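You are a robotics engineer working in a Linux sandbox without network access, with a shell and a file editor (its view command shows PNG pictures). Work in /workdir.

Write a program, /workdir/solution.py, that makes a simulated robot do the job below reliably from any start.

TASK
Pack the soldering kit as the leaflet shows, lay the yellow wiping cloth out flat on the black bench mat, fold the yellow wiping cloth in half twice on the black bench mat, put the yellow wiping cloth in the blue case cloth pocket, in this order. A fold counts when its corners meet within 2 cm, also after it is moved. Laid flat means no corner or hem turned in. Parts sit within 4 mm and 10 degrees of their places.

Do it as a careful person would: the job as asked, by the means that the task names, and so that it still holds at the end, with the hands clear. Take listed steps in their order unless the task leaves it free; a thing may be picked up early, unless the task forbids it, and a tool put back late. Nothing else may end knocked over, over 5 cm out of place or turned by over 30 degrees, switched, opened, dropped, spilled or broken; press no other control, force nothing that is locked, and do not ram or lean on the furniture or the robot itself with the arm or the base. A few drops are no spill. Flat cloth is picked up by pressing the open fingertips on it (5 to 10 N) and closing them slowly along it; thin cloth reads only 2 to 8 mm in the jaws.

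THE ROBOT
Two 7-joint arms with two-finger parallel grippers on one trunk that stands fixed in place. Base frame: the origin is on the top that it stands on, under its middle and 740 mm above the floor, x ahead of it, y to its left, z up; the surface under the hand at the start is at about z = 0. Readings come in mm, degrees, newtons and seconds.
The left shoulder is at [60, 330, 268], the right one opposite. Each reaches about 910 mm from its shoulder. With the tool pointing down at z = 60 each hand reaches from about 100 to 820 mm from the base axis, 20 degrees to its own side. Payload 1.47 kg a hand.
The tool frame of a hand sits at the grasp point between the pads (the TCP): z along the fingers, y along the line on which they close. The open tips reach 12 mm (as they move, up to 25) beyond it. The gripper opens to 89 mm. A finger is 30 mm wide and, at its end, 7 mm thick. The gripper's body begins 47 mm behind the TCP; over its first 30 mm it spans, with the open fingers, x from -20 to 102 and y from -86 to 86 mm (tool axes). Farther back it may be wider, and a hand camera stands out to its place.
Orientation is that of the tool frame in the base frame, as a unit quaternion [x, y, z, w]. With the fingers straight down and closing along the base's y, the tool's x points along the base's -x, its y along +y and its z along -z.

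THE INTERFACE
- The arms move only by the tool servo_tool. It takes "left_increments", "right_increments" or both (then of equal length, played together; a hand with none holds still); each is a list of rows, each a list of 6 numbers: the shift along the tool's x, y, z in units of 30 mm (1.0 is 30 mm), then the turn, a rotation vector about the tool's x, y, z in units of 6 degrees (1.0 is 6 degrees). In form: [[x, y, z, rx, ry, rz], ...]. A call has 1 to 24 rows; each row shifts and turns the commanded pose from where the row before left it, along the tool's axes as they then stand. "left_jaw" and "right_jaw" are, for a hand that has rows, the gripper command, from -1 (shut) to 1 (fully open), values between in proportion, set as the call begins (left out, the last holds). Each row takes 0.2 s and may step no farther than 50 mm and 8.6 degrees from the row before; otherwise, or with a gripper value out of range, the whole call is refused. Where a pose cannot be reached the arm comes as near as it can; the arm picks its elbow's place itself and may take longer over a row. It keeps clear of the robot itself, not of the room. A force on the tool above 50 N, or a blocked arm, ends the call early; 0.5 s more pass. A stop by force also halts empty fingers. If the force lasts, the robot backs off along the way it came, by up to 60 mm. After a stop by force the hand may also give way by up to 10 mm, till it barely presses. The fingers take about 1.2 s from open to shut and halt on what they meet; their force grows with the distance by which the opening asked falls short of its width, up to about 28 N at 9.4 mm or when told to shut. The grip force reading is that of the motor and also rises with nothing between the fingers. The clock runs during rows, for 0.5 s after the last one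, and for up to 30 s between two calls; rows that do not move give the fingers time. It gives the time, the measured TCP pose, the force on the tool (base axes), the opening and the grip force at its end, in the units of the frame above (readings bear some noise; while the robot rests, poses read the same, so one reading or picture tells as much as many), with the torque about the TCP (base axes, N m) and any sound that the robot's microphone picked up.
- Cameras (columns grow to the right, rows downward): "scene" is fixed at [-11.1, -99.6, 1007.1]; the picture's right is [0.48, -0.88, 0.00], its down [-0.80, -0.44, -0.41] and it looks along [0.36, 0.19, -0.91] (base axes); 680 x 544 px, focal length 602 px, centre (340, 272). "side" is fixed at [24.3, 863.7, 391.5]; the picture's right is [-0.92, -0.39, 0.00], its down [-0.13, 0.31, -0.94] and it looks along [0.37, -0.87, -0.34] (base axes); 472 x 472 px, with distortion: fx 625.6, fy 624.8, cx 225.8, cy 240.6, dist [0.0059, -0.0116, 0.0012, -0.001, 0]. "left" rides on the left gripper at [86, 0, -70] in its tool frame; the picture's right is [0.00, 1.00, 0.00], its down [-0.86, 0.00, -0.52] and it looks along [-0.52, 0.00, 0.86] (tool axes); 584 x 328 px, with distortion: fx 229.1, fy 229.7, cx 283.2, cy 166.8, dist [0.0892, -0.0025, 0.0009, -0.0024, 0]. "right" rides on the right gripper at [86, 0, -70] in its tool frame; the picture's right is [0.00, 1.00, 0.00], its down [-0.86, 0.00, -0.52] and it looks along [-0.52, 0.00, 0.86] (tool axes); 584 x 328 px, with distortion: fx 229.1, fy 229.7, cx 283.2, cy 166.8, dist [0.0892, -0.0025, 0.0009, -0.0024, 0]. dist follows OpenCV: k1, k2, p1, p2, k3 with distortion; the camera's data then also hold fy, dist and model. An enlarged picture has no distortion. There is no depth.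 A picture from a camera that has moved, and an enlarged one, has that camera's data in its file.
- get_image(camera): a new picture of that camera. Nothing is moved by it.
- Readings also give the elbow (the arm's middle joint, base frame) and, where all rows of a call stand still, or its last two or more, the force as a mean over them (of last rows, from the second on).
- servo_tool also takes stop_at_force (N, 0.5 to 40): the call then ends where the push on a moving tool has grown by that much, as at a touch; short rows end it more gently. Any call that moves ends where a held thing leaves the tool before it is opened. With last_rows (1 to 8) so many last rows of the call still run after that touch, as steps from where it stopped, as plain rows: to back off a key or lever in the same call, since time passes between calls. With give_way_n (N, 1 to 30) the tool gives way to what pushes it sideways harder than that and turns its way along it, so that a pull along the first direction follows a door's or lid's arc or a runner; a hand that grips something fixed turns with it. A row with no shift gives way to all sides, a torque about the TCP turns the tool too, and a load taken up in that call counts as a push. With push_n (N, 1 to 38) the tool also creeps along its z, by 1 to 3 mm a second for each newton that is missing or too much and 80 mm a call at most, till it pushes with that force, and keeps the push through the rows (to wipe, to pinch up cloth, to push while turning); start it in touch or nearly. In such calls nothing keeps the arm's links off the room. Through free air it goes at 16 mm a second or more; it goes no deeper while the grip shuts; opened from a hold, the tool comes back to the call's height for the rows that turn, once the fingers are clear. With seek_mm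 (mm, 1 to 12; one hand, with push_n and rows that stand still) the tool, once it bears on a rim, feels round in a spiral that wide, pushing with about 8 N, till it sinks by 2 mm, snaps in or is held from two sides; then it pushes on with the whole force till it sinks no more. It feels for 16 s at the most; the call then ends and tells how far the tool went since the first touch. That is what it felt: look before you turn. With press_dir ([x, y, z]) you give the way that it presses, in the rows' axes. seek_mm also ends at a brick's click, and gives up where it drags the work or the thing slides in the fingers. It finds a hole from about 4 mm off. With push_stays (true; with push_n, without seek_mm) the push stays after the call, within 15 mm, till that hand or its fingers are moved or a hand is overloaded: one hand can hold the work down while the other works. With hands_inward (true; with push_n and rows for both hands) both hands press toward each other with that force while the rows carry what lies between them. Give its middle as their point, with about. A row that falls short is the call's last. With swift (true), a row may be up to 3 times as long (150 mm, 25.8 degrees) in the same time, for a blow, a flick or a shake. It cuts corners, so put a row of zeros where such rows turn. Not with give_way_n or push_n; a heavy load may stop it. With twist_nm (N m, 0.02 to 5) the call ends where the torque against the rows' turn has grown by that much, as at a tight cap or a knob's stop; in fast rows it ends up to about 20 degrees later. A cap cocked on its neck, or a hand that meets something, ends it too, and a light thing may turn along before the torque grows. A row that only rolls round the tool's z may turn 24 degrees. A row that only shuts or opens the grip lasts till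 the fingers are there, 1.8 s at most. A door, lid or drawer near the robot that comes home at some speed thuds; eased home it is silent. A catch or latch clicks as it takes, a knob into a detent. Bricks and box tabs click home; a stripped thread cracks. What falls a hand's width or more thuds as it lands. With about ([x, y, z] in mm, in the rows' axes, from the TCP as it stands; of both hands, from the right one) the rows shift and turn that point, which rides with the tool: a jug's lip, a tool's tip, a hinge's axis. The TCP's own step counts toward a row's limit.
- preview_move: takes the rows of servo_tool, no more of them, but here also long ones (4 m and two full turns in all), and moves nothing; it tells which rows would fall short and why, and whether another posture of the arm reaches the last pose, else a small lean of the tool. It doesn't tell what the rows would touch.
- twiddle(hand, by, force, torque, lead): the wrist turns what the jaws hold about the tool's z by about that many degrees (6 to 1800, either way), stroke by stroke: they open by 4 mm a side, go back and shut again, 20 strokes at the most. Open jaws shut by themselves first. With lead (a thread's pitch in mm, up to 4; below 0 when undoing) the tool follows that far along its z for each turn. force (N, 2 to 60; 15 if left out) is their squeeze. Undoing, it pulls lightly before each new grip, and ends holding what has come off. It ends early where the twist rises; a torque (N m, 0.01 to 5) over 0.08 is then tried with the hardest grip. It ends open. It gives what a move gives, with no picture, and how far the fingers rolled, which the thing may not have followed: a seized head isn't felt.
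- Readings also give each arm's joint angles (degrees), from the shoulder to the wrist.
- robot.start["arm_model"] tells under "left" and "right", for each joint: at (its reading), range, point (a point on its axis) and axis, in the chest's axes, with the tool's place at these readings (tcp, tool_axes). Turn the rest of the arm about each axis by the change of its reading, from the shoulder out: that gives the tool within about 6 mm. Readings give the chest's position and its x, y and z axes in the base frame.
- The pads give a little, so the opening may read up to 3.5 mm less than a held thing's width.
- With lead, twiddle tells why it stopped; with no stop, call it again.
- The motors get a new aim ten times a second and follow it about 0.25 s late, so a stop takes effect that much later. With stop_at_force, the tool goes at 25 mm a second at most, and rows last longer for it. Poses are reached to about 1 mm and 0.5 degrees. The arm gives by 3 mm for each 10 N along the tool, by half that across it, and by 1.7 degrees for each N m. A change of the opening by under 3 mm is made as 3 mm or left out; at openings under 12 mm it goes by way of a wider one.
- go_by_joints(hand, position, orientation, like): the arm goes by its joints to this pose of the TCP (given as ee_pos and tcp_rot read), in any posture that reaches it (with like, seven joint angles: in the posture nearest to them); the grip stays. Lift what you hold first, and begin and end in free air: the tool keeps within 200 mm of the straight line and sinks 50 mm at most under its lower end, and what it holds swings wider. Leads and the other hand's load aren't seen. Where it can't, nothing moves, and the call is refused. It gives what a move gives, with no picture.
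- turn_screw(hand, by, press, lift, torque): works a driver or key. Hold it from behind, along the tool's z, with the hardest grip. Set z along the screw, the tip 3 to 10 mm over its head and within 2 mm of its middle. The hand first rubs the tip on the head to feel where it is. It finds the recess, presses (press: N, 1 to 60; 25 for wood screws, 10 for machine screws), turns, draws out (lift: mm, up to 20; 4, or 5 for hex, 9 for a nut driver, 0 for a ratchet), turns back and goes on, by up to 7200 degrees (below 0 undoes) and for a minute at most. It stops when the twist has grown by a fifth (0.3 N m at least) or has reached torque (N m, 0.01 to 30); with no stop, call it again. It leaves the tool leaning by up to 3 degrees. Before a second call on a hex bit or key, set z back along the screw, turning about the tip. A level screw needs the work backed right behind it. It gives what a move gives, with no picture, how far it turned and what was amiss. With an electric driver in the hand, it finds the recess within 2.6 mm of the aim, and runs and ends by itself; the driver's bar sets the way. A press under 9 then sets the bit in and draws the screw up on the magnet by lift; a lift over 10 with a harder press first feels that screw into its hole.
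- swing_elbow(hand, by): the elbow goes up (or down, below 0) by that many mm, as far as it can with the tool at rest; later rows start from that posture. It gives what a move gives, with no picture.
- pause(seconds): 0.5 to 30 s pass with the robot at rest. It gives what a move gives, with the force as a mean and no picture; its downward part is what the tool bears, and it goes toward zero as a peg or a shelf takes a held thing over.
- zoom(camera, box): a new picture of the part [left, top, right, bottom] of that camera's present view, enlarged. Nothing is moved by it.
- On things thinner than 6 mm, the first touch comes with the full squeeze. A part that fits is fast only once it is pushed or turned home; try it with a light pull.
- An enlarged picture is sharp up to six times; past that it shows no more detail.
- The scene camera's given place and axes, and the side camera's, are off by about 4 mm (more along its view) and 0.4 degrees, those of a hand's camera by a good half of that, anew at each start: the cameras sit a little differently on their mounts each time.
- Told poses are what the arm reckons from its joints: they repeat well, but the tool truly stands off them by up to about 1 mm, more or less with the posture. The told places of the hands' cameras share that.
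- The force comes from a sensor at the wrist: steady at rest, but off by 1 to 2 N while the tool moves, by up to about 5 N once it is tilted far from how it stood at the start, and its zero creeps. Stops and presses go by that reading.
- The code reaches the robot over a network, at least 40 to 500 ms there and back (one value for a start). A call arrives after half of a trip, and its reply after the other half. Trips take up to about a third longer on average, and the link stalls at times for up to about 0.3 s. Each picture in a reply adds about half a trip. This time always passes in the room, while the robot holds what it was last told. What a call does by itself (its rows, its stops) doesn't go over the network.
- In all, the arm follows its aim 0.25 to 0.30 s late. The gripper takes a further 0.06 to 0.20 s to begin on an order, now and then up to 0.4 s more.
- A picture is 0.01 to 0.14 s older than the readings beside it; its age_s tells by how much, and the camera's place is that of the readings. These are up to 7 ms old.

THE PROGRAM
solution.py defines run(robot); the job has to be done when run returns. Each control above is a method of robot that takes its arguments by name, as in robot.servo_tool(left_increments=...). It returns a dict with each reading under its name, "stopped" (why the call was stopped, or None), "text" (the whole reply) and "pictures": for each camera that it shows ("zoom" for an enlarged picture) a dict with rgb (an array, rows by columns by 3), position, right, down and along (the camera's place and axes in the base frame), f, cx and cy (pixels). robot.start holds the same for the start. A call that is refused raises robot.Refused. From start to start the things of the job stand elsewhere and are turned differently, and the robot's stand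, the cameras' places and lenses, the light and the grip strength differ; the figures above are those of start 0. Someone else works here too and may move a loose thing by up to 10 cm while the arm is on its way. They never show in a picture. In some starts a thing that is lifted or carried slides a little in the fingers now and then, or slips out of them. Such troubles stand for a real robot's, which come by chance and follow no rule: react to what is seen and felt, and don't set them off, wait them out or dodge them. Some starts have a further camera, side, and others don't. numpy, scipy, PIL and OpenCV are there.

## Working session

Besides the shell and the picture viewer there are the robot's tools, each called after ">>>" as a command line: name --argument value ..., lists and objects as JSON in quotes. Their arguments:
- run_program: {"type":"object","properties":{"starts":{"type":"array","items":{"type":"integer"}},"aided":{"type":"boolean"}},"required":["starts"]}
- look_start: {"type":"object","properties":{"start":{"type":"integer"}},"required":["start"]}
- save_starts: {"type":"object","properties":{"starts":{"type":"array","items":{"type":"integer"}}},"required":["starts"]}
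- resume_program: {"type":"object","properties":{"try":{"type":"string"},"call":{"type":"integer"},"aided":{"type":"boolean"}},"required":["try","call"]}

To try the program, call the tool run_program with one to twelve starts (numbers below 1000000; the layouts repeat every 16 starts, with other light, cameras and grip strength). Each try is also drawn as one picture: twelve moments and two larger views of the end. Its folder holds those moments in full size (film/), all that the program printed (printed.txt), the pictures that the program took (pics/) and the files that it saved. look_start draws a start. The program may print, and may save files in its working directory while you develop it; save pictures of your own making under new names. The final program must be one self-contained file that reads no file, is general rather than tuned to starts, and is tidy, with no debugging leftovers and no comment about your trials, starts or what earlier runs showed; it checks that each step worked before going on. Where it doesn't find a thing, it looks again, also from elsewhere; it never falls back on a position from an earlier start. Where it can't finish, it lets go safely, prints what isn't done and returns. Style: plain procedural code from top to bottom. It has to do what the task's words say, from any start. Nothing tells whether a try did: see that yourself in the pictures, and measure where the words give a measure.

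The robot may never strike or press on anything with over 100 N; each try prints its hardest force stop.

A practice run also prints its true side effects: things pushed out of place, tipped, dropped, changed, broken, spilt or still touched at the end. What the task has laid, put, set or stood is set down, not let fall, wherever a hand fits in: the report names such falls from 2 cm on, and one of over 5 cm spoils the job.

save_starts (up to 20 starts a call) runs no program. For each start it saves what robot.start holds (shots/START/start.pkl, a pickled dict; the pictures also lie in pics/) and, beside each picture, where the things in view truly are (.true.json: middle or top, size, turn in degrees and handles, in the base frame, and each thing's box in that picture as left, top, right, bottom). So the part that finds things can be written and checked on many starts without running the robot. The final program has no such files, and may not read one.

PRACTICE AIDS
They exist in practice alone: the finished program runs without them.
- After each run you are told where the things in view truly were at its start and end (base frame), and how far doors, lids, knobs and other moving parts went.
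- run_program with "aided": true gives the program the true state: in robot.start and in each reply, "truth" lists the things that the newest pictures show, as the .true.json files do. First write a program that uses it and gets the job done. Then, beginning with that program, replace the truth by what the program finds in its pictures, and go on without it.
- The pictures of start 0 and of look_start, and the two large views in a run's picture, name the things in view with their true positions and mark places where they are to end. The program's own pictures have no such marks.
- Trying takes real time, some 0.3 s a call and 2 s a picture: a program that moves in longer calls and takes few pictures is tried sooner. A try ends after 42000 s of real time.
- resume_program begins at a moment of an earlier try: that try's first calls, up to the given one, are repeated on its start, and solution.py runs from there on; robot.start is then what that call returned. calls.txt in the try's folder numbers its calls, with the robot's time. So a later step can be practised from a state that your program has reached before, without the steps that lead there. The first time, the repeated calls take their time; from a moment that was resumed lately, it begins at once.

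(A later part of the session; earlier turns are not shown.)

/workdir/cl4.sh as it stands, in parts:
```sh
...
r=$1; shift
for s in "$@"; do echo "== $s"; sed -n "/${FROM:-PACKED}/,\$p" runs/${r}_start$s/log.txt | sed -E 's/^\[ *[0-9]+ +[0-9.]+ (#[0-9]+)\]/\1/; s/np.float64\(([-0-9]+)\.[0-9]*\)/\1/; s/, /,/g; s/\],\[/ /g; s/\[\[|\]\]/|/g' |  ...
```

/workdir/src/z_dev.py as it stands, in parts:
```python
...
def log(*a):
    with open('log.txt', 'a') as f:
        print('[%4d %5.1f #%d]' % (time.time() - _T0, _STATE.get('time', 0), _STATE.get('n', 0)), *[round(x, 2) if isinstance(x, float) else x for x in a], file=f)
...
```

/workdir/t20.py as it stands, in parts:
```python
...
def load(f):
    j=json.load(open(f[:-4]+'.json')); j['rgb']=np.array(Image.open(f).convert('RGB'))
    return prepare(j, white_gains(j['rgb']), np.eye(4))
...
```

```bash
cd /workdir; cat src/a_head.py src/d_motion.py
```

```text
"""Packs the soldering kit, lays the wiping cloth flat, folds it twice and stows it.

Lengths are in mm and angles in degrees. A thing's pose is a 4 x 4 matrix. A hand's
stance is (x, y, z, yaw, tilt, roll): at zero the fingers point down and the hand camera
is on the robot's side; a positive tilt raises the camera.
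"""
import functools
import itertools
import math

import cv2
import numpy as np
from scipy.ndimage import gaussian_filter1d, map_coordinates
from scipy.optimize import least_squares
from scipy.spatial import KDTree
from scipy.spatial.transform import Rotation


# ---------------------------------------------------------------- geometry

def turn(axis, degrees):
    return Rotation.from_euler(axis, degrees, degrees=True).as_matrix()


def frame(place=(0, 0, 0), rotation=np.eye(3)):
    pose = np.eye(4)
    pose[:3, :3], pose[:3, 3] = rotation, place
    return pose


def apply(pose, points):
    return np.asarray(points, float) @ pose[:3, :3].T + pose[:3, 3]


def nudge(steps):
    """The pose for a small shift and rotation vector, or the poses for rows of them."""
    poses = np.zeros(steps.shape[:-1] + (4, 4)) + np.eye(4)
    poses[..., :3, :3] = Rotation.from_rotvec(steps[..., 3:], degrees=True).as_matrix()
    poses[..., :3, 3] = steps[..., :3]
    return poses


def heading(pose):
    return math.degrees(math.atan2(pose[1, 0], pose[0, 0]))


def unit(vectors):
    return vectors / (np.linalg.norm(vectors, axis=-1, keepdims=True) + 1e-9)


def lattice(*axes):
    return np.stack(np.meshgrid(*axes, indexing='ij'), -1).reshape(-1, len(axes)).astype(float)


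def lathe(*rings):
    """Vertices of a round body from its (height, radius) rings."""
    a = np.linspace(0, 2 * np.pi, 32, endpoint=False)
    return np.vstack([np.c_[r * np.cos(a), r * np.sin(a), 0 * a + z] for z, r in rings])


def brick(x, y, z):
    """Vertices of a box that stands on the origin."""
    return lattice([-x / 2, x / 2], [-y / 2, y / 2], [0, z])


def block_around(pose, half, height):
    return apply(pose, brick(2 * half[0], 2 * half[1], height))


# ---------------------------------------------------------------- the things of the job

# Each part: its coloured convex pieces, its size, its recess in the case and the height
# on it that the fingertips reach down to. They are listed in the leaflet's order.
PARTS = {
    'gel bottle': dict(
        pieces=[('blue', lathe((62, 11), (75, 11), (76, 10))),
                ('white', lathe((0, 15.7), (1, 16.5), (57, 16.5), (62, 11.5)))],
        size=(33, 33, 76), recess=(-30.2, 12.9, 18.2), tips=40),
    'gas can': dict(
        pieces=[('orange', lathe((0, 18.8), (1, 19.7), (84, 19.7), (90, 14))),
                ('black', lathe((90, 12.4), (105, 12.4), (106, 11.4)))],
        size=(40, 40, 106), recess=(-30.2, 73.9, 21.3), tips=55),
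    'red brush': dict(
        pieces=[('red', lathe((0, 9.7), (2, 11.2), (69, 11.2), (72, 9))), ('steel', lathe((96, 8.2), (120, 8.2)))],
        size=(22, 22, 120), recess=(-30.2, -38.1, 12.2), tips=40),
    'blue brush': dict(
        pieces=[('blue', lathe((0, 9.7), (2, 11.2), (69, 11.2), (72, 9))), ('steel', lathe((96, 10.4), (120, 10.4)))],
        size=(22, 22, 120), recess=(-30.2, -82, 12.2), tips=40),
    'tape spool': dict(
        pieces=[('white', lathe((22, 20.8), (23.2, 20.8), (24, 20))), ('red', lathe((2, 20.4), (22, 20.4))),
                ('black', lathe((24, 11.4)))],
        size=(41, 41, 24), recess=(-92.2, -73, 22.1), tips=12),
    'solder reel': dict(
        pieces=[('green', lathe((39, 23.3), (41, 23.3), (42, 22.3))), ('green', lathe((0, 23.2), (3, 23.2)))],
        size=(47, 47, 42), recess=(-92.2, -4.1, 24.7), tips=18),
    'flux tin': dict(
        pieces=[('ochre', lathe((23, 26.2), (30, 26.2), (31, 25.2)))],
        size=(52, 52, 31), recess=(-92.2, 69.8, 27.4), tips=15),
    'olive box': dict(
        pieces=[('tan', brick(31.6, 55.6, 27.8))],
        size=(32, 56, 28), recess=(-149.1, -55, 17.5, 29.5), tips=14),
    'abrasive block': dict(
        pieces=[('brown', brick(31.4, 77.4, 25.7))],
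        size=(32, 78, 26), recess=(-149.1, 47.8, 17.5, 40.5), tips=13),
}
BRUSH_HANDLE = 72
CASE_HALF = (180, 110)
CASE_WALL = 4
CASE_RIM = 38
CASE_FLOOR = 4
HIGH_FOAM, LOW_FOAM = 36, 18
HIGH_FOAM_X = (-57.4, -3.4)
MAT_HALF = (167.5, 190)
MAT_TOP = 2

# Each colour's hue and its tolerance.
COLOURS = {'orange': (26, 10), 'red': (2, 13), 'brown': (10, 13), 'tan': (36, 11), 'ochre': (42, 9),
           'yellow': (48, 11), 'green': (140, 28), 'blue': (218, 20)}


def is_round(name):
    return len(PARTS[name]['recess']) == 3


def is_brush(name):
    return name.endswith('brush')


def is_lying(pose):
    return abs(pose[2, 2]) < .5


def foam_top(name):
    return HIGH_FOAM if PARTS[name]['recess'][0] > HIGH_FOAM_X[0] else LOW_FOAM


def seat(name, case):
    """The pose of a part when it sits in its recess."""
    return case @ frame((*PARTS[name]['recess'][:2], CASE_FLOOR))


def hull_of(name):
    """Vertices of the plain solid that encloses a part."""
    x, y, z = PARTS[name]['size']
    return lathe((0, x / 2), (z, x / 2)) if is_round(name) else brick(x, y, z)


# ---------------------------------------------------------------- moving the hands

HANDS = ('left', 'right')
SIDE = {'left': 1, 'right': -1}
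DOWN = np.diag([-1.0, 1, -1])
FULL_OPENING = 89
FINGER_HALF = 15
WRIST = 267
REACH = 730
REST_JOINTS = [33, -42, -52, 112, -32, 96, -163]
UP = np.array([0, 0, 1.0, 0, 0, 0])


class Unfinished(Exception):
    """A step can't be done; the text tells what is left."""


def other(hand):
    return 'right' if hand == 'left' else 'left'


def pose_of(stance):
    x, y, z, yaw, tilt, roll = stance
    return frame((x, y, z), turn('ZXY', (yaw, roll, tilt)) @ DOWN)


def stance_of(pose, hand):
    """The stance for a tool pose, with the yaw within the range of that hand's wrist."""
    (_, xy, _), (_, yy, _), (zx, zy, zz) = pose[:3, :3] @ DOWN
    yaw, tilt, roll = np.degrees(np.arctan2([-xy, -zx, zy], [yy, zz, math.hypot(zx, zz)]))
    yaw = SIDE[hand] * ((SIDE[hand] * yaw + 70) % 360 - 70)
    return np.r_[pose[:3, 3], yaw, tilt, roll]


def tool(job, hand):
    reading = job['reading']
    return frame(reading[hand + '_ee_pos'], Rotation.from_quat(reading[hand + '_tcp_rot']).as_matrix())


def stance(job, hand):
    return stance_of(tool(job, hand), hand)


def opening(job, hand):
    return job['reading'][hand + '_opening']


def tip_reach(width):
    """How far the fingertips reach beyond the TCP at an opening."""
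    return math.sqrt(55 ** 2 - (width / 2 - 9) ** 2) - 30


def rows_through(stances):
    poses = [pose_of(each) for each in stances]
    steps = [np.linalg.inv(a) @ b for a, b in zip(poses, poses[1:])]
    return [[*map(float, step[:3, 3] / 30), *map(float, Rotation.from_matrix(step[:3, :3]).as_rotvec(degrees=True) / 6)]
            for step in steps]


def follow(job, paths, **options):
    """Plays each hand's stances, one a row. Returns why it was stopped, or None."""
    rows = {hand: rows_through([stance(job, hand), *path]) for hand, path in paths.items()}
    for first in range(0, max(map(len, rows.values())), 24):
        calls = {hand + '_increments': each[first:first + 24] for hand, each in rows.items()}
        job['reading'] = job['robot'].servo_tool(**calls, **options)
        if job['reading']['stopped']:
            return job['reading']['stopped']
    return None


def move(job, goals, speed=150, **options):
    """Takes each hand straight to its stance, easing in and out."""
    starts = {hand: stance(job, hand) for hand in goals}
    spans = [np.abs(goals[hand] - starts[hand]) for hand in goals]
    count = math.ceil(max(max(np.linalg.norm(span[:3]) / (speed * .2), span[3:].sum() / 6.5) for span in spans) + .01)
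    if 'stop_at_force' in options or count < 3:
        shares = np.arange(1, count + 1) / count
    else:
        pace = np.r_[.3, .7, np.ones(count - 2), .7, .3]
        shares = np.cumsum(pace) / pace.sum()
    return follow(job, {hand: starts[hand] + np.outer(shares, goals[hand] - starts[hand]) for hand in goals}, **options)


def jaws(hands, width):
    """The options of a call that send these hands' fingers to an opening."""
    return {hand + '_jaw': float(np.clip(2 * width / FULL_OPENING - 1, -1, 1)) for hand in hands}


def hold_still(job, hands, rows, **options):
    job['reading'] = job['robot'].servo_tool(**{hand + '_increments': [[0.0] * 6] * rows for hand in hands}, **options)


def set_jaws(job, hands, width):
    hold_still(job, hands, 1, **jaws(hands, width))


def raised(hand, each, lift):
    """A stance lifted, and drawn toward the shoulder if the arm would be too short for it."""
    way = stretch(hand, each)
    return each + np.r_[-unit(way) * max(0, np.linalg.norm(way) - REACH + .45 * lift), lift, 0, 0, 0]


def lift_off(job, hands):
    move(job, {hand: raised(hand, stance(job, hand), 140) for hand in hands}, 180)


def hindrance(job, hand, stances):
    """None if the arm can follow these stances from where it is, else 'end' or 'way'."""
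    path = [stance(job, hand)]
    for goal in stances:
        count = math.ceil(np.abs(goal - path[-1])[3:].sum() / 70 + .01)
        path += list(np.linspace(path[-1], goal, count + 1)[1:])
    try:
        text = job['robot'].preview_move(**{hand + '_increments': rows_through(path)[:24]})['text']
    except job['robot'].Refused:
        return 'way'
    if 'fall short' not in text:
        return None
    log('   cannot', hand, [list(map(int, each)) for each in stances[-2:]], text[:200])
    return 'end' if 'no clear posture' in text else 'way'


def first_in_reach(job, hand, ways, before=(), after=()):
    """The first of these ways that the arm can follow, or None."""
    for way in ways:
        reason = hindrance(job, hand, [*before, *way, *after])
        if reason != 'way':
            return None if reason else way
    return None


# ---------------------------------------------------------------- keeping clear

def hand_boxes(width):
    """The gripper, its camera and the wrist as (low, high) corners in the tool frame."""
    half, tip = width / 2, tip_reach(width)
    fingers = [[(-FINGER_HALF, half, tip - 25), (FINGER_HALF, half + 9, tip)],
               [(-FINGER_HALF, half, tip - 48), (FINGER_HALF, half + 15, tip - 25)],
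               [(-FINGER_HALF, half, -85), (FINGER_HALF, half + 41, tip - 48)]]
    mirrored = [[(low[0], -high[1], low[2]), (high[0], -low[1], high[2])] for low, high in fingers]
    body = [[(-20, -55, -80), (20, 55, -47)], [(-38, -58, -150), (38, 58, -80)], [(-55, -55, -300), (55, 55, -150)],
            [(68, -18, -100), (102, 18, -50)], [(30, -10, -135), (80, 10, -80)]]
    return np.array(fingers + mirrored + body, float)


def box_corners(boxes):
    return np.array([lattice(*box.T) for box in boxes])


def surface(name):
    """Points all over a part, in its own frame."""
    x, y, z = PARTS[name]['size']
    heights = np.linspace(0, z, int(z // 10) + 2)
    if is_round(name):
        return np.vstack([lathe(*[(h, x / 2) for h in heights])[::2], lathe((z, x / 5))[::8]])
    return lattice(np.linspace(-x / 2, x / 2, 5), np.linspace(-y / 2, y / 2, 10), heights)


def case_surface():
    points = lattice(np.linspace(-CASE_HALF[0], CASE_HALF[0], 37), np.linspace(-CASE_HALF[1], CASE_HALF[1], 23), [0])
    points[:, 2] = case_height(points)
    return points


def case_height(points):
    """The height of the case's foam, walls or pocket floor at places in its own frame."""
    x, y = points[..., 0], points[..., 1]
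    pocket = (x > HIGH_FOAM_X[1] + 4) & (x < CASE_HALF[0] - CASE_WALL) & (np.abs(y) < CASE_HALF[1] - CASE_WALL)
    return np.select([pocket, x > HIGH_FOAM_X[0] - 4], [CASE_FLOOR, CASE_RIM], LOW_FOAM + CASE_RIM - HIGH_FOAM)


def leaflet_surface():
    """The space of the leaflet, which leans back from the mat's far edge, in the mat's frame."""
    points = lattice([0], np.arange(-230, 221, 15), np.arange(0, 271, 15))
    points[:, 0] = MAT_HALF[0] + 5 + .48 * points[:, 2]
    return points


def obstacles(job, but=None):
    clouds = [job['cloth']]
    if job['case'] is not None:
        clouds += [apply(job['case'], case_surface()), apply(job['mat'], leaflet_surface())]
    return np.vstack(clouds + [apply(pose, surface(name)) for name, pose in job['parts'].items() if name != but])


def gap(pose, boxes, points):
    """The least distance of boxes that ride with the tool from the points and the bench."""
    local = (points - pose[:3, 3]) @ pose[:3, :3]
    local = local[(np.abs(local - [0, 0, -100]) < [150, 130, 240]).all(1)]
    outside = np.maximum(np.maximum(boxes[:, :1] - local, local - boxes[:, 1:]), 0)
    middles, halves = boxes.mean(1), np.ptp(boxes, axis=1) / 2
    lowest = (apply(pose, middles)[:, 2] - halves @ np.abs(pose[2, :3])).min() - MAT_TOP
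    return min(np.linalg.norm(outside, axis=2).min(initial=50), lowest)


def route(start, goal, boxes, points, via=None):
    """The lowest clear way up, across and down from one stance to another."""
    for height in np.arange(max(start[2], goal[2]), 400, 12):
        corners = [np.r_[each[:2], height, each[3:]] for each in (start, goal)]
        if via is not None:
            corners.insert(1, np.r_[via, height, (start[3:] + goal[3:]) / 2])
        legs = [np.linspace(a, b, int(np.abs(b - a).sum() / 25) + 2) for a, b in zip(corners, corners[1:])]
        if all(gap(pose_of(each), boxes, points) > 12 for each in np.vstack(legs)):
            break
    return corners + [goal]


def stretch(hand, place):
    """The way from a hand's shoulder to a place, seen from above."""
    return np.asarray(place)[:2] - [60, 330 * SIDE[hand]]


def wrist_way(hand, each):
    return stretch(hand, apply(pose_of(each), [0, 0, -WRIST]))


def round_shoulder(hand, start, goal):
    """A via that keeps the wrist off its own shoulder, or None if the straight way does."""
    shares = np.linspace(0, 1, 11)[:, None]
    ways = np.array([wrist_way(hand, each) for each in start + shares * (goal - start)])
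    radii = np.linalg.norm(ways, axis=1)
    if radii.min() > min(215, radii[0] - 8, radii[-1] - 8):
        return None
    return (start[:2] + goal[:2]) / 2 + unit(ways[5]) * max(250 - radii[5], 20)


def routes(hand, start, goal, boxes, points, vias=()):
    """Routes in order of preference: low and short ones first, then ones that bend away from the arm's foot."""
    def cost(way):
        return way[0][2] + .2 * np.linalg.norm(np.diff(np.array(way)[:, :2], axis=0), axis=1).sum()
    ways = [route(start, goal, boxes, points, via) for via in (round_shoulder(hand, start, goal), *vias)]
    ways = [way for way in ways if way is ways[0] or all(round_shoulder(hand, *leg) is None for leg in zip(way, way[1:]))]
    yield from sorted(ways, key=cost)[:2]
    middle = (start[:2] + goal[:2]) / 2
    for shift in ((70, -30), (130, -90)):
        yield route(start, goal, boxes, points, middle + np.array(shift) * [1, SIDE[hand]])


def arrived(job, goals):
    return all(np.abs(stance(job, hand) - goal).max() < 5 for hand, goal in goals.items())


def settle(job, goals):
    """Makes up for what the arms gave way by, if nothing pushes on them now. Returns whether the hands are there."""
    free = all(np.linalg.norm(job['reading'][hand + '_force']) < 5 for hand in goals)
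    if free and not arrived(job, goals) and all(np.abs(stance(job, hand) - goal).max() < 16 for hand, goal in goals.items()):
        move(job, goals)
    return arrived(job, goals)


def go_along(job, hand, stances, speed=200):
    """Returns whether the hand got to each of the stances in turn."""
    for goal in stances:
        if np.abs(goal - stance(job, hand)).max() > 2:
            if move(job, {hand: goal}, speed) or not settle(job, {hand: goal}):
                log('  OFF', job['reading']['stopped'], stance(job, hand), goal)
                return False
    return True


def travel(job, hand, goal):
    """Takes an empty hand to a stance by a clear route. Returns whether it got there."""
    goal = np.array(goal, float)
    ways = routes(hand, stance(job, hand), goal, hand_boxes(opening(job, hand)), obstacles(job))
    return go_along(job, hand, next(ways))


def parking(hand):
    return np.array([330, 590 * SIDE[hand], 370, 30 * SIDE[hand], 0, 0], float)


def park(job, hands=HANDS):
    """Raises the hands and takes them out to the sides, clear of the work and of the cameras."""
    for hand in hands:
        here = stance(job, hand)
        if here[2] < 250:
            travel(job, hand, np.r_[np.clip(here[0], 300, 400), SIDE[hand] * max(SIDE[hand] * here[1], -230), 260, here[3], 0, 0])
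    goals = {hand: parking(hand) for hand in hands if np.abs(stance(job, hand) - parking(hand)).max() > 10}
    if goals:
        move(job, goals, 220)
    for hand in hands:
        if np.abs(np.subtract(job['reading'][hand + '_joint angles'], REST_JOINTS)).max() > 15:
            rest = pose_of(parking(hand))
            log('  rewinding', hand, job['reading'][hand + '_joint angles'])
            try:
                job['reading'] = job['robot'].go_by_joints(
                    hand=hand, position=rest[:3, 3].tolist(), like=REST_JOINTS,
                    orientation=Rotation.from_matrix(rest[:3, :3]).as_quat().tolist())
            except job['robot'].Refused as refusal:
                log('  refused', refusal)
                continue
```

```bash
cd /workdir; for s in 3101 3183 3192 3141 3260 3238 3220 3083 3118 3201 3155; do echo "== $s"; awk '/PACKED/{f=1} f&&/cloth \[|drag|FOLDED/{print} /FOLDED/{exit}' runs/054_start$s/log.txt | sed -E 's/^\[[^]]*\] //; s/^cloth \[\[.*\]\] ([0-9.]+) T/\1/' | tail -n +3 | cut -c1-140; done; grep -h "abrasive block \(left\|right\)" runs/05[124]*/log.txt | sed -E 's/^\[[^]]*\] //' | cut -c1-130 | awk '{print $3,$4,$(NF-9),$(NF-8),$(NF-7),$(NF-6),$(NF-5)}' | head -0
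```

```text
== 3101
0.803 [[-95, -140, 3], [-114, -319, 1], [162, -344, 1], [145, -7, 4]] 0.82
0.980 [[-136, 166, 4], [-137, -156, 3], [139, -167, 3], [140, 165, 4]] 0.98
0.513 [[-16, 165, 5], [-15, -168, 8], [-13, -176, 7], [-11, 163, 3]] 0.51
FOLDED [342.  137.  337.  140.2]
== 3183
0.785 [[-122, -147, 3], [-132, -318, 1], [144, -342, 1], [115, -5, 4]] 0.79
0.966 [[-136, 165, 5], [-139, -153, 3], [137, -169, 3], [140, 166, 4]] 0.97
  drag left [ -0.3 -27. ] None
0.985 [[-141, 156, 9], [-136, -179, 3], [139, -169, 3], [133, 162, 3]] 0.99
0.505 [[-15, 162, 9], [-16, -175, 7], [-14, -175, 5], [-11, 163, 3]] 0.5
FOLDED [338.  139.1 338.  137.1]
== 3192
0.767 [[-174, -161, 3], [-182, -327, 1], [93, -353, 1], [63, -18, 4]] 0.78
0.986 [[-138, 165, 5], [-136, -160, 3], [141, -168, 3], [137, 164, 6]] 0.97
0.514 [[-16, 165, 7], [-15, -168, 7], [-13, -176, 6], [-11, 164, 3]] 0.5
FOLDED [343.  139.1 338.  137.3]
== 3141
0.785 [[-137, -155, 3], [-155, -323, 1], [120, -356, 1], [102, -19, 4]] 0.8
0.940 [[-132, 155, 11], [-138, -152, 3], [138, -169, 3], [138, 165, 3]] 0.94
0.940 [[-132, 155, 11], [-138, -152, 3], [138, -169, 3], [138, 165, 3]] 0.94
  drag left [ -1.  -36.9] None
0.999 [[-146, 147, 10], [-137, -188, 3], [140, -175, 3], [126, 158, 3]] 1.0
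0.507 [[-16, 164, 9], [-17, -172, 9], [-15, -175, 7], [-11, 164, 3]] 0.51
FOLDED [338.  141.2 338.  138.2]
== 3260
0.782 [[-127, -148, 3], [-138, -317, 1], [138, -346, 1], [112, -9, 4]] 0.8
0.973 [[-134, 162, 14], [-136, -153, 3], [142, -169, 3], [138, 164, 4]] 0.96
  drag left [ -0.4 -28. ] None
0.978 [[-134, 162, 14], [-135, -159, 3], [142, -169, 3], [138, 164, 4]] 0.96
0.513 [[-16, 164, 10], [-16, -168, 7], [-14, -177, 5], [-10, 162, 3]] 0.51
FOLDED [343.  139.  334.  139.3]
== 3238
0.786 [[-124, -147, 3], [-136, -318, 1], [139, -344, 1], [113, -6, 4]] 0.81
0.970 [[-136, 165, 6], [-136, -157, 3], [138, -168, 3], [140, 167, 5]] 0.97
0.502 [[-10, 167, 7], [-14, -166, 10], [-11, -174, 8], [-4, 164, 3]] 0.51
FOLDED [341.  136.1 335.  138.4]
== 3220
0.772 [[-126, -148, 3], [-135, -315, 1], [139, -345, 1], [114, -9, 4]] 0.78
0.975 [[-137, 164, 5], [-136, -156, 3], [137, -168, 3], [138, 166, 4]] 0.97
  drag left [ -0.1 -25. ] None
0.987 [[-137, 164, 5], [-135, -168, 3], [137, -168, 3], [138, 166, 4]] 0.98
0.519 [[-17, 165, 9], [-16, -169, 10], [-12, -176, 8], [-13, 163, 3]] 0.51
FOLDED [343.  139.1 338.  140.3]
== 3083
0.793 [[-123, -147, 3], [-136, -319, 1], [141, -343, 1], [114, -6, 4]] 0.81
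0.978 [[-137, 161, 7], [-139, -159, 3], [138, -170, 3], [138, 164, 7]] 0.97
  drag left [ -0.1 -23. ] None
0.995 [[-143, 152, 10], [-136, -181, 3], [140, -170, 3], [131, 161, 3]] 0.98
0.512 [[-13, 168, 6], [-18, -167, 7], [-15, -170, 5], [0, 170, 3]] 0.51
FOLDED [338.1 141.4 335.  135.7]
== 3118
0.829 [[-97, -132, 4], [-118, -321, 1], [157, -341, 1], [144, -4, 4]] 0.84
0.969 [[-133, 163, 12], [-137, -153, 3], [139, -169, 3], [137, 163, 6]] 0.95
  drag left [ -0.5 -27.9] None
0.992 [[-137, 161, 10], [-135, -175, 3], [139, -169, 3], [135, 163, 3]] 0.99
0.493 [[-16, 159, 9], [-1, -176, 5], [-19, -165, 13], [-7, 165, 3]] 0.49
FOLDED [327.  144.4 334.  140.1]
== 3201
0.791 [[-129, -156, 3], [-145, -329, 1], [132, -353, 1], [107, -15, 4]] 0.81
0.961 [[-134, 161, 10], [-138, -156, 3], [136, -170, 3], [137, 164, 5]] 0.95
  drag left [ -0.5 -27.9] None
0.976 [[-135, 163, 9], [-137, -169, 3], [136, -170, 3], [137, 164, 5]] 0.97
0.486 [[-7, 158, 10], [-4, -172, 5], [-20, -167, 14], [-7, 165, 4]] 0.49
FOLDED [334.1 143.5 330.1 127. ]
== 3155
0.789 [[-176, -144, 3], [-188, -315, 1], [89, -339, 1], [60, -1, 4]] 0.79
0.952 [[-122, 164, 7], [-136, -150, 3], [139, -166, 3], [138, 168, 3]] 0.95
  drag left [ -1.4 -29.6] None
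0.955 [[-122, 164, 7], [-136, -154, 3], [139, -166, 3], [138, 168, 3]] 0.95
  drag left [ -1.3 -25.6] None
0.961 [[-122, 165, 6], [-136, -160, 3], [139, -166, 3], [138, 168, 3]] 0.95
0.524 [[-31, 163, 5], [-14, -172, 5], [-12, -168, 4], [9, 171, 3]] 0.52
FOLDED [336.4 142.1 338.  154. ]
```

```bash
cd /workdir; for f in runs/05[124]*/log.txt; do s=$(echo $f | sed 's/.*start//; s/\/.*//'); echo -n "$((s%16)) "; grep -h "abrasive block \(left\|right\)" $f | head -1 | sed -E 's/^\[[^]]*\] abrasive block //' | cut -c1-110; done | sort -n | uniq -w 12 | head -30; diff bak/src_052/g_cloth.py src/g_cloth.py | head -90
```

```text
0 left 8.9 [286.9 -48.   41.2  99.5  20.    0. ] [196.2 383.1  43.2  90.   20.    0. ] [131, 131, 131, 71]
1 left 8.9 [148.5  47.1  41.2  78.7  20.    0. ] [195.9 384.6  43.2  89.8  20.    0. ] [203, 203, 203, 71]
2 left 10.4 [168.6 -63.5  41.2 172.6  20.    0. ] [196.1 386.8  43.2  89.7  20.    0. ] [203, 203, 203, 71]
3 left 5.4 [213.6  28.6  39.6 129.4  -0.    0. ] [196.2 477.8  41.6  89.9  -0.    0. ] [118, 118, 118, 70]
4 left 9.2 [154.7  30.3  41.2 123.6  20.    0. ] [196.2 382.6  43.2  89.9  20.    0. ] [203, 203, 203, 71]
5 right 4.9 [ 267.3 -241.    39.6  -85.    -0.     0. ] [195.2 227.   41.6 -90.   -0.    0. ] [94, 94, 94, 70]
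6 left 8.9 [167.2  -4.8  41.2 105.9  20.    0. ] [196.6 383.8  43.2  90.   20.    0. ] [131, 131, 131, 71]
7 left 8.9 [214.4 -58.2  41.2  79.1  20.    0. ] [195.8 383.4  43.2  90.2  20.    0. ] [131, 131, 131, 71]
8 left 5.4 [184.3  55.8  39.6  12.   -0.    0. ] [196.2 479.2  41.6  89.7  -0.    0. ] [118, 118, 118, 70]
8 left 6.4 [185.2  54.4  39.6  12.4  -0.    0. ] [196.3 478.4  41.6  89.9  -0.    0. ] [118, 118, 118, 70]
9 left 9.3 [160.8 -31.5  41.2  11.9  20.    0. ] [196.4 384.6  43.2  89.6  20.    0. ] [131, 131, 131, 71]
10 left 10.1 [136.9 -36.5  38.5 161.6  22.5  -2.7] [196.  384.   43.2  89.7  20.    0. ] [203, 203, 203, 71]
10 right 12.1 [146.  -35.2  39.6 -21.2  -0.    0. ] [196.7 378.6  41.6 -90.   -0.    0. ] [106, 106, 106, 70]
11 left 6.4 [ 208.4 -237.2   39.6  170.5   -0.     0. ] [196.  178.8  41.6  89.9  -0.    0. ] [94, 94, 70]
11 right 7.4 [ 213.7 -237.7   41.2   -9.9   20.     0. ] [196.  173.8  43.2 -90.   20.    0. ] [119, 119, 71]
12 left 8.1 [250.1 -66.2  41.2  40.9  20.    0. ] [197.  383.8  43.2  89.8  20.    0. ] [131, 131, 131, 71]
13 left 9.8 [239.8 -87.5  41.2 147.   20.    0. ] [194.6 383.7  43.2  89.8  20.    0. ] [131, 131, 131, 71]
14 left 8.8 [201.  -95.   41.2  82.3  20.    0. ] [194.9 383.3  43.2  89.9  20.    0. ] [131, 131, 131, 71]
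15 left 7.7 [297.5  46.2  41.2   5.7 -20.   -0. ] [195.6 272.1  43.2  89.8 -20.   -0. ] [119, 119, 119, 71]
15 right 7.5 [303.8  49.4  39.6   5.   -0.    0. ] [195.5 279.4  41.6 -90.5  -0.    0. ] [94, 94, 94, 70]
15 right 9.5 [308.8  50.8  38.2   5.   19.6  -1.1] [196.3 273.2  43.2 -90.   20.    0. ] [119, 119, 119, 71]
99a100
> HANDS_APART = 245
146c147
<         lifted = {hand: goal + lift * UP for hand, goal in goals.items()}
---
>         lifted = {hand: raised(hand, goal, lift) for hand, goal in goals.items()}
253c254
<             if layers == 4: log('    step', notes[-1], truth_cloth(job, hand))
---
>             if layers == 4 and width < 22: log('    step', notes[-1], truth_cloth(job, hand))
275c276
< def pair_at(job, yaws, half, x, y, height, width=0):
---
> def pair_at(job, half, x, y, height, width=0):
277c278
<     return {hand: tips_at(job, hand, (x, y + SIDE[hand] * half), height, yaws[hand], width) for hand in HANDS}
---
>     return {hand: tips_at(job, hand, (x, y + SIDE[hand] * half), height, INWARD[hand], width) for hand in HANDS}
298,300c299,300
<     spare = np.clip((side_length(rim, FAR_LEFT, FAR_RIGHT) - 286) / 42, 0, 1)
<     insets = [18 + spare * (inset - 18) for inset in V['insets']]
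<     hems = {'left': hem_at(rim, FAR_LEFT, FAR_RIGHT, insets[0]), 'right': hem_at(rim, FAR_RIGHT, FAR_LEFT, insets[1])}
---
>     inset = np.clip((side_length(rim, FAR_LEFT, FAR_RIGHT) - HANDS_APART) / 2, 18, 46)
>     hems = {'left': hem_at(rim, FAR_LEFT, FAR_RIGHT, inset), 'right': hem_at(rim, FAR_RIGHT, FAR_LEFT, inset)}
302,304c302,303
<     yaws = {'left': 90, 'right': V['yawr']}
<     at = functools.partial(pair_at, job, yaws, np.linalg.norm(left - right) / 2 - 1)
<     start, y = (left[1] + right[1]) / 2, (insets[1] - insets[0]) / 2 - 3
---
>     at = functools.partial(pair_at, job, np.linalg.norm(left - right) / 2 - 1)
>     start, y = (left[1] + right[1]) / 2, -3
306c305
<     if (pinch_hems(job, hems, yaws, 1, reach)
---
>     if (pinch_hems(job, hems, INWARD, 1, reach)
360,361c359,360
<     at = functools.partial(pair_at, job, INWARD, np.linalg.norm(across) / 2 - 1)
<     hang, x, y, end = (CLOTH_DEPTH - width) / 2, -32, -2, -2 + V['dy']
---
>     at = functools.partial(pair_at, job, np.linalg.norm(across) / 2 - 1)
>     hang, x, y, end = (CLOTH_DEPTH - width) / 2, -32, 3, -9
437c436
<     elif not 4.2 < opening(job, 'left') < V['jam4']:
---
>     elif not 2.9 < opening(job, 'left') < V['jam4']:
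448c447
<     for grip in ((V['along4'], V['reach4']), (90, 40)):
---
>     for grip in ((V['along4'], V['reach4']), (60, 52)):
463c462
<     grips = (66, V['reach2']), (84, 36), (50, 44)
---
>     grips = (V['along2'], V['reach2']), (V['along2'], 38), (V['along2'] - 8, 52)
```

```bash
cd /workdir; cat > /tmp/j.py <<'P'
import glob,re
for f in sorted(glob.glob('/workdir/runs/05[124]*/log.txt')):
    L=open(f).read().split('\n')
    k=[i for i,l in enumerate(L) if 'abrasive block left' in l and '90' in l and ' 38' in l]
    if not k: continue
    low=[l for l in L[k[0]:] if 'lowered' in l]
    if not low: continue
    n=int(re.search(r'#(\d+)',low[0]).group(1))
    for l in open(f.replace('log.txt','spy.txt')):
        if l.startswith('#%d '%n):
            print(f.split('/')[-2], int(f.split('start')[1].split('/')[0])%16, re.search(r'left_joint angles: (\[[^\]]*\])',l).group(1), re.search(r'left_elbow: (\[[^\]]*\])',l).group(1), 'OUT' if 'out of reach' in l else '', low[0].split('False')[-1][:30])
P
python3 /tmp/j.py; python3 - <<'P'
import pickle
s=pickle.load(open('/workdir/shots/0/start.pkl','rb'))
for j in s['arm_model']['left']['joints'] if 'joints' in s['arm_model']['left'] else [s['arm_model']['left']]: print(str(j)[:200])
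P
grep -E '^#(24[0-4]) ' runs/054_start3122/spy.txt | sed -E 's/\| (right|chest|left_(force|ft|tcp|open|grasp))[^|]*//g' | cut -c1-400
```

```text
051_start2688 0 [-5.3, -56.9, -62.9, 180.9, -40.4, 60.4, -106.7] [-176.0, 355.0, 448.0]   [ 0.1 -0.1 -0.5 -0.3  0.   0.
051_start2797 13 [5.7, -92.9, -87.0, 177.1, -67.1, 91.8, -86.5] [-226.0, 411.0, 256.1]   [-0.4 -0.9 -0.7 -0.   0.1 -0.
051_start2814 14 [-7.1, -54.1, -59.7, 181.1, -36.8, 58.0, -109.0] [-165.9, 348.1, 460.8]   [ 0.1 -0.6 -0.6  0.4 -0.2  0.
051_start2839 7 [-3.5, -60.7, -66.2, 180.8, -45.1, 62.9, -102.8] [-187.9, 363.1, 430.0]   [ 0.9  0.1  0.  -0.   0.4 -0.
052_start2880 0 [-7.4, -52.8, -58.1, 181.0, -35.1, 57.1, -110.7] [-161.0, 346.1, 466.9]   [-0.1  0.  -0.4  0.1  0.   0.
052_start3010 2 [-5.8, -56.5, -61.9, 181.1, -39.5, 59.7, -107.2] [-174.0, 353.0, 449.9]   [ 0.6  0.  -0.2 -0.1 -0.4 -0.
052_start3031 7 [-6.5, -55.8, -60.7, 181.2, -38.2, 59.3, -107.9] [-171.9, 350.0, 453.9]   [-0.2  0.4  0.3  0.   0.2 -0.
052_start3049 9 [-5.8, -57.0, -63.2, 180.9, -40.4, 60.3, -107.5] [-175.9, 353.0, 446.9]   [-0.1 -0.  -0.6 -0.4  0.2 -0.
054_start3101 13 [7.3, -92.7, -86.5, 176.3, -66.6, 91.9, -85.6] [-224.2, 419.0, 257.0]   [0.2 0.7 0.5 0.2 0.2 0.3]
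054_start3122 2 [-52.7, -44.8, 15.9, 181.2, 29.8, 60.4, -151.5] [-32.0, 185.9, 512.0] OUT  [ 0.3  0.3 11.5 -0.1 -0.2  0.
054_start3238 6 [-8.3, -51.4, -56.4, 181.0, -32.7, 56.3, -112.0] [-154.9, 343.0, 474.0]   [-0.   0.  -0.5  0.   0.3 -0.
{'at': [61.34, -25.84, -23.42, 123.17, -10.11, 80.93, -138.31], 'range': [[-175.0, 175.0], [-116.0, 118.0], [-175.0, 175.0], [-3.0, 181.0], [-175.0, 175.0], [-95.0, 178.0], [-175.0, 175.0]], 'point': 
#240 zoom real 1.5 sim 360.9 {'camera': 'left', 'box': [103, 118, 464, 320]} 
#241 servo_tool real 9.1 sim 363.5 {'left_increments': 8} time: 363.5 | left_ee_pos: [166.9, -61.6, 203.7] | left_joint angles: [-6.5, -73.9, 70.1, 134.3, 54.8, 74.9, 29.8] | left_elbow: [-209.0, 249.8, 366.8] | left joints allow a turn about the tool's z of: [250.0, -150.0] 
#242 servo_tool real 13.7 sim 367.1 {'left_increments': 14} time: 367.1 | left_ee_pos: [404.8, 174.3, 202.4] | left_joint angles: [-24.3, -37.3, 41.8, 151.0, 47.8, 50.5, -62.5] | left_elbow: [-59.0, 238.0, 525.1] | left joints allow a turn about the tool's z of: [190.0, -250.0] 
#243 servo_tool real 12.8 sim 370.2 {'left_increments': 12} time: 370.2 | left_ee_pos: [195.1, 382.2, 203.3] | left_joint angles: [-30.5, -63.5, -12.1, 164.9, 5.7, 89.5, -125.5] | left_elbow: [-151.9, 217.9, 445.1] | left joints allow a turn about the tool's z of: [40.0, -180.0] 
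#244 servo_tool real 8.4 sim 372.4 {'left_increments': 7} time: 372.4 | left_ee_pos: [194.7, 382.9, 70.3] | left_joint angles: [-45.8, -47.7, 5.2, 181.3, 20.8, 62.0, -145.1] | left_elbow: [-63.1, 196.1, 503.9] | left joints allow a turn about the tool's z of: [30.0, -100.0] 
```

```bash
cd /workdir; show(){ awk -v a=$2 -v b=$3 '{n=substr($1,2)+0} n>=a&&n<=b&&/left_ee_pos/' runs/$1/spy.txt | sed -E "s/ real.*left_ee_pos/ /; s/\| (right|chest|left_(force|ft|tcp|open|grasp)|left joints)[^|]*//g" | cut -c1-170; }; show 054_start3122 223 238; grep -n "abrasive block left" runs/052_start3010/log.txt | cut -c1-150; n=$(grep "abrasive block left" runs/052_start3010/log.txt | head -1 | sed -E 's/^[^#]*#([0-9]+).*/\1/'); show 052_start3010 $((n-8)) $((n+16))
```

```text
#223 servo_tool : [330.0, 589.6, 369.5] | left_joint angles: [33.2, -41.3, -50.6, 111.3, -31.1, 96.6, -163.3] | left_elbow: [-59.0, 456.1, 510.0] 
#224 servo_tool : [330.1, 589.5, 369.5] | left_joint angles: [33.2, -41.3, -50.7, 111.3, -31.1, 96.6, -163.3] | left_elbow: [-59.0, 456.1, 510.0] 
#225 servo_tool : [330.0, 589.5, 369.5] | left_joint angles: [33.2, -41.3, -50.6, 111.3, -31.1, 96.6, -163.3] | left_elbow: [-59.0, 456.1, 510.0] 
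#231 servo_tool : [330.0, 589.5, 369.5] | left_mean force: [-1.16, 0.08, 0.3] | left_joint angles: [33.2, -41.3, -50.6, 111.3, -31.1, 96.5, -163.3] | left_elbow: [-59.0, 
#232 servo_tool : [317.5, 254.2, 370.5] | left_joint angles: [16.0, -43.6, -4.9, 131.0, 5.8, 88.6, -66.0] | left_elbow: [-97.0, 380.1, 516.0] 
#233 servo_tool : [169.9, -64.1, 370.4] | left_joint angles: [-7.1, -56.9, 55.4, 113.6, 33.2, 86.4, 36.4] | left_elbow: [-162.1, 259.0, 453.1] 
#234 servo_tool : [169.2, -62.5, 100.5] | left_joint angles: [-6.3, -64.0, 88.2, 140.7, 59.4, 54.4, 34.9] | left_elbow: [-195.1, 248.7, 398.0] 
#236 servo_tool : [168.1, -62.3, 96.6] | left_joint angles: [-6.1, -63.8, 88.8, 141.1, 60.2, 53.5, 34.1] | left_elbow: [-195.0, 250.1, 397.9] 
#237 servo_tool : [167.1, -62.5, 41.2] | left_joint angles: [-8.6, -78.5, 96.0, 140.2, 77.3, 59.5, 28.6] | left_elbow: [-217.0, 234.8, 321.0] 
71:[ 993 368.1 #238] abrasive block left 10.4 [170.1 -64.7  41.2 173.2  20.    0. ] [195.7 382.3  43.2  90.   20.    0. ] [203, 203, 203, 71]
#231 servo_tool : [329.0, 589.9, 370.2] | left_joint angles: [38.1, -45.4, -51.7, 110.5, -34.3, 99.5, -160.2] | left_elbow: [-61.0, 477.0, 497.2] 
#232 servo_tool : [329.1, 589.9, 370.2] | left_joint angles: [38.1, -45.4, -51.7, 110.5, -34.3, 99.5, -160.2] | left_elbow: [-61.0, 477.0, 497.2] 
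#233 servo_tool : [329.1, 589.9, 370.2] | left_joint angles: [38.1, -45.4, -51.7, 110.5, -34.3, 99.5, -160.2] | left_elbow: [-61.0, 477.0, 497.2] 
#239 servo_tool : [329.0, 590.0, 370.2] | left_mean force: [-0.29, -0.14, -0.1] | left_joint angles: [38.1, -45.4, -51.7, 110.5, -34.3, 99.5, -160.2] | left_elbow: [-61.0
#240 servo_tool : [317.2, 254.3, 369.9] | left_joint angles: [20.0, -44.2, -7.2, 131.3, 3.9, 88.2, -64.0] | left_elbow: [-94.8, 392.9, 513.9] 
#241 servo_tool : [171.2, -65.2, 370.6] | left_joint angles: [-3.8, -52.2, 55.9, 113.6, 29.0, 84.0, 39.3] | left_elbow: [-150.0, 271.9, 470.9] 
#242 servo_tool : [170.6, -65.5, 101.6] | left_joint angles: [-6.2, -57.0, 89.2, 141.1, 53.6, 48.6, 38.2] | left_elbow: [-177.9, 251.0, 427.9] 
#244 servo_tool : [168.8, -62.1, 96.0] | left_joint angles: [-6.0, -56.5, 89.8, 142.0, 54.5, 47.9, 37.8] | left_elbow: [-177.9, 251.8, 430.0] 
#245 servo_tool : [168.6, -62.8, 41.3] | left_joint angles: [-15.6, -43.4, 105.6, 143.8, 46.6, 29.7, 46.4] | left_elbow: [-129.9, 224.0, 471.0] 
#247 servo_tool : [168.7, -62.7, 41.5] | left_mean force: [0.11, 0.03, -0.16] | left_joint angles: [-15.6, -43.3, 105.6, 143.9, 46.6, 29.7, 46.4] | left_elbow: [-130.1, 2
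#249 servo_tool : [168.1, -62.8, 203.8] | left_joint angles: [4.8, -47.5, 70.1, 137.2, 31.5, 56.3, 47.6] | left_elbow: [-146.9, 297.9, 478.9] 
#250 servo_tool : [404.9, 174.8, 202.0] | left_joint angles: [10.1, -28.5, 10.5, 153.5, 23.4, 39.0, -44.4] | left_elbow: [-34.0, 337.1, 550.0] 
#251 servo_tool : [196.0, 382.2, 204.0] | left_joint angles: [-6.4, -71.7, -29.9, 164.4, -9.3, 90.3, -105.2] | left_elbow: [-205.1, 327.1, 403.0] 
#252 servo_tool : [195.3, 381.1, 70.8] | left_joint angles: [-13.2, -58.1, -46.5, 181.1, -25.1, 63.5, -112.9] | left_elbow: [-172.1, 315.1, 453.9] 
```

```bash
cd /workdir; cat f1.py | head -50; cat f6.py; sed -n '/PACKED/,/FOLDED/p' runs/054_start3118/log.txt | cut -c1-200 | tail -12
```

```text
import sys,re,glob,pickle,numpy as np
T=lambda l:np.array([list(map(int,c.split(','))) for c in re.findall(r'\[(-?\d+, -?\d+, -?\d+)\]',l.split(' T ')[1])])
for d in sorted(sum([glob.glob('runs/%s_start*'%r) for r in sys.argv[1:]],[])):
    L=open(d+'/log.txt').read().split('\n')
    i=next((k for k,l in enumerate(L) if 'FOLDED' in l),None)
    if i is None: continue
    try:
        j=max(k for k in range(i) if 'pinched' in L[k]); k0=max(k for k in range(j) if '] cloth' in L[k])
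        a,b=T(L[k0]),T(L[i-1]); v=np.array(eval(re.search(r'cloth (\[\[.*?\]\])',L[i-1]).group(1)))
    except Exception as e: print(d,'?'); continue
    n=int(re.search(r'#(\d+)',L[j]).group(1)); n0=int(re.search(r'#(\d+)',L[k0]).group(1))
    mat=pickle.load(open((d if '039' not in d else 'runs/035_start20')+'/job.pkl','rb'))['mat'][:2,3]
    S={int(l.split()[0][1:]):l for l in open(d+'/spy.txt')}
    m=next(k for k in range(n0,n) if 'push_n' in S[k] and 'jaw' in S[k].split('}')[0])
    g=lambda k,h,w:np.array(eval(re.search(h+'_'+w+r': ([^|]*)',S[k]).group(1)))
    o=''
    for h,c,e in (('left',0,3),('right',1,2)):
        p=g(m,h,'ee_pos')[:2]-mat
        o+=' %s x%5.1f y%5.1f o0 %4.1f sh %4.1f/%2.0f f%4.1f %4.1f|'%(h[0],p[0]-a[c][0],abs(p[1]-(a[c][1]+a[e][1])/2),g(m-1,h,'opening'),g(m,h,'opening'),g(m,h,'grasp_force'),g(m-1,h,'force')[2],g(n,h,'opening'))
    print(d[5:].replace('_start','_').ljust(8),o,'AD',b[0]-b[3],'BC',b[1]-b[2],v[3][0]-v[0][0],v[2][0]-v[1][0],'STOP' if 'stopped' in S[m] else '')
# fold 1: corners A-D and B-C
import sys,re,glob,numpy as np
T=lambda l:np.array([list(map(int,c.split(','))) for c in re.findall(r'\[(-?\d+, -?\d+, -?\d+)\]',l.split(' T ')[1])])
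for d in sorted(sum([glob.glob('runs/%s_start*'%r) for r in sys.argv[1:]],[]),key=lambda d:(d[:8],int(d.split('start')[1]))):
    L=[l for l in open(d+'/log.txt').read().split('\n') if l]
    F=[k for k,l in enumerate(L) if 'FOLDED' in l]
    if not F or ' T ' not in L[F[0]-1]: continue
    v=eval(re.search(r'V (\{.*\})',L[0]).group(1)); c=T(L[F[0]-1])
    print(d[5:].replace('_start','_'),{k:v[k] for k in ('dy','mid','phi') if k in v},'A-D',c[0]-c[3],'B-C',c[1]-c[2],'D',c[3],'C',c[2])
[2427 707.3 #372]   shut 2 [(2.3, 22.0), (2.3, 19.1)]
[2448 708.7 #373]   pinched 0 [(2.3, 21.6), (2.3, 19.2)]
[2645 732.7 #382]   rewinding left [51.2, -58.0, -51.4, 109.0, -44.2, 108.9, -149.9]
[2654 734.3 #385] cloth [[-132, 165], [-138, -152], [137, -171], [138, 163]] 0.969 T [[-133, 163, 12], [-137, -153, 3], [139, -169, 3], [137, 163, 6]] 0.95
[2723 753.8 #392]   drag left [ -0.5 -27.9] None
[2759 767.1 #397]   rewinding left [17.8, -31.0, -44.7, 112.0, -21.4, 91.1, -173.1]
[2766 768.6 #400] cloth [[-136, 162], [-136, -175], [137, -172], [135, 162]] 0.992 T [[-137, 161, 10], [-135, -175, 3], [139, -169, 3], [135, 163, 3]] 0.99
[2766 768.6 #400]   corners [94.6 92.3 87.7 87.7]
[3032 795.4 #408]   shut 2 [(2.9, 11.4), (2.3, 22.4)]
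[3049 796.8 #409]   pinched 0 [(2.3, 10.4), (2.3, 23.3)]
[3158 818.7 #420] cloth [[-15, 160], [-18, -167], [125, -178], [124, 156]] 0.493 T [[-16, 159, 9], [-1, -176, 5], [-19, -165, 13], [-7, 165, 3]] 0.49
[3158 818.7 #420] FOLDED [327.  144.4 334.  140.1]
```

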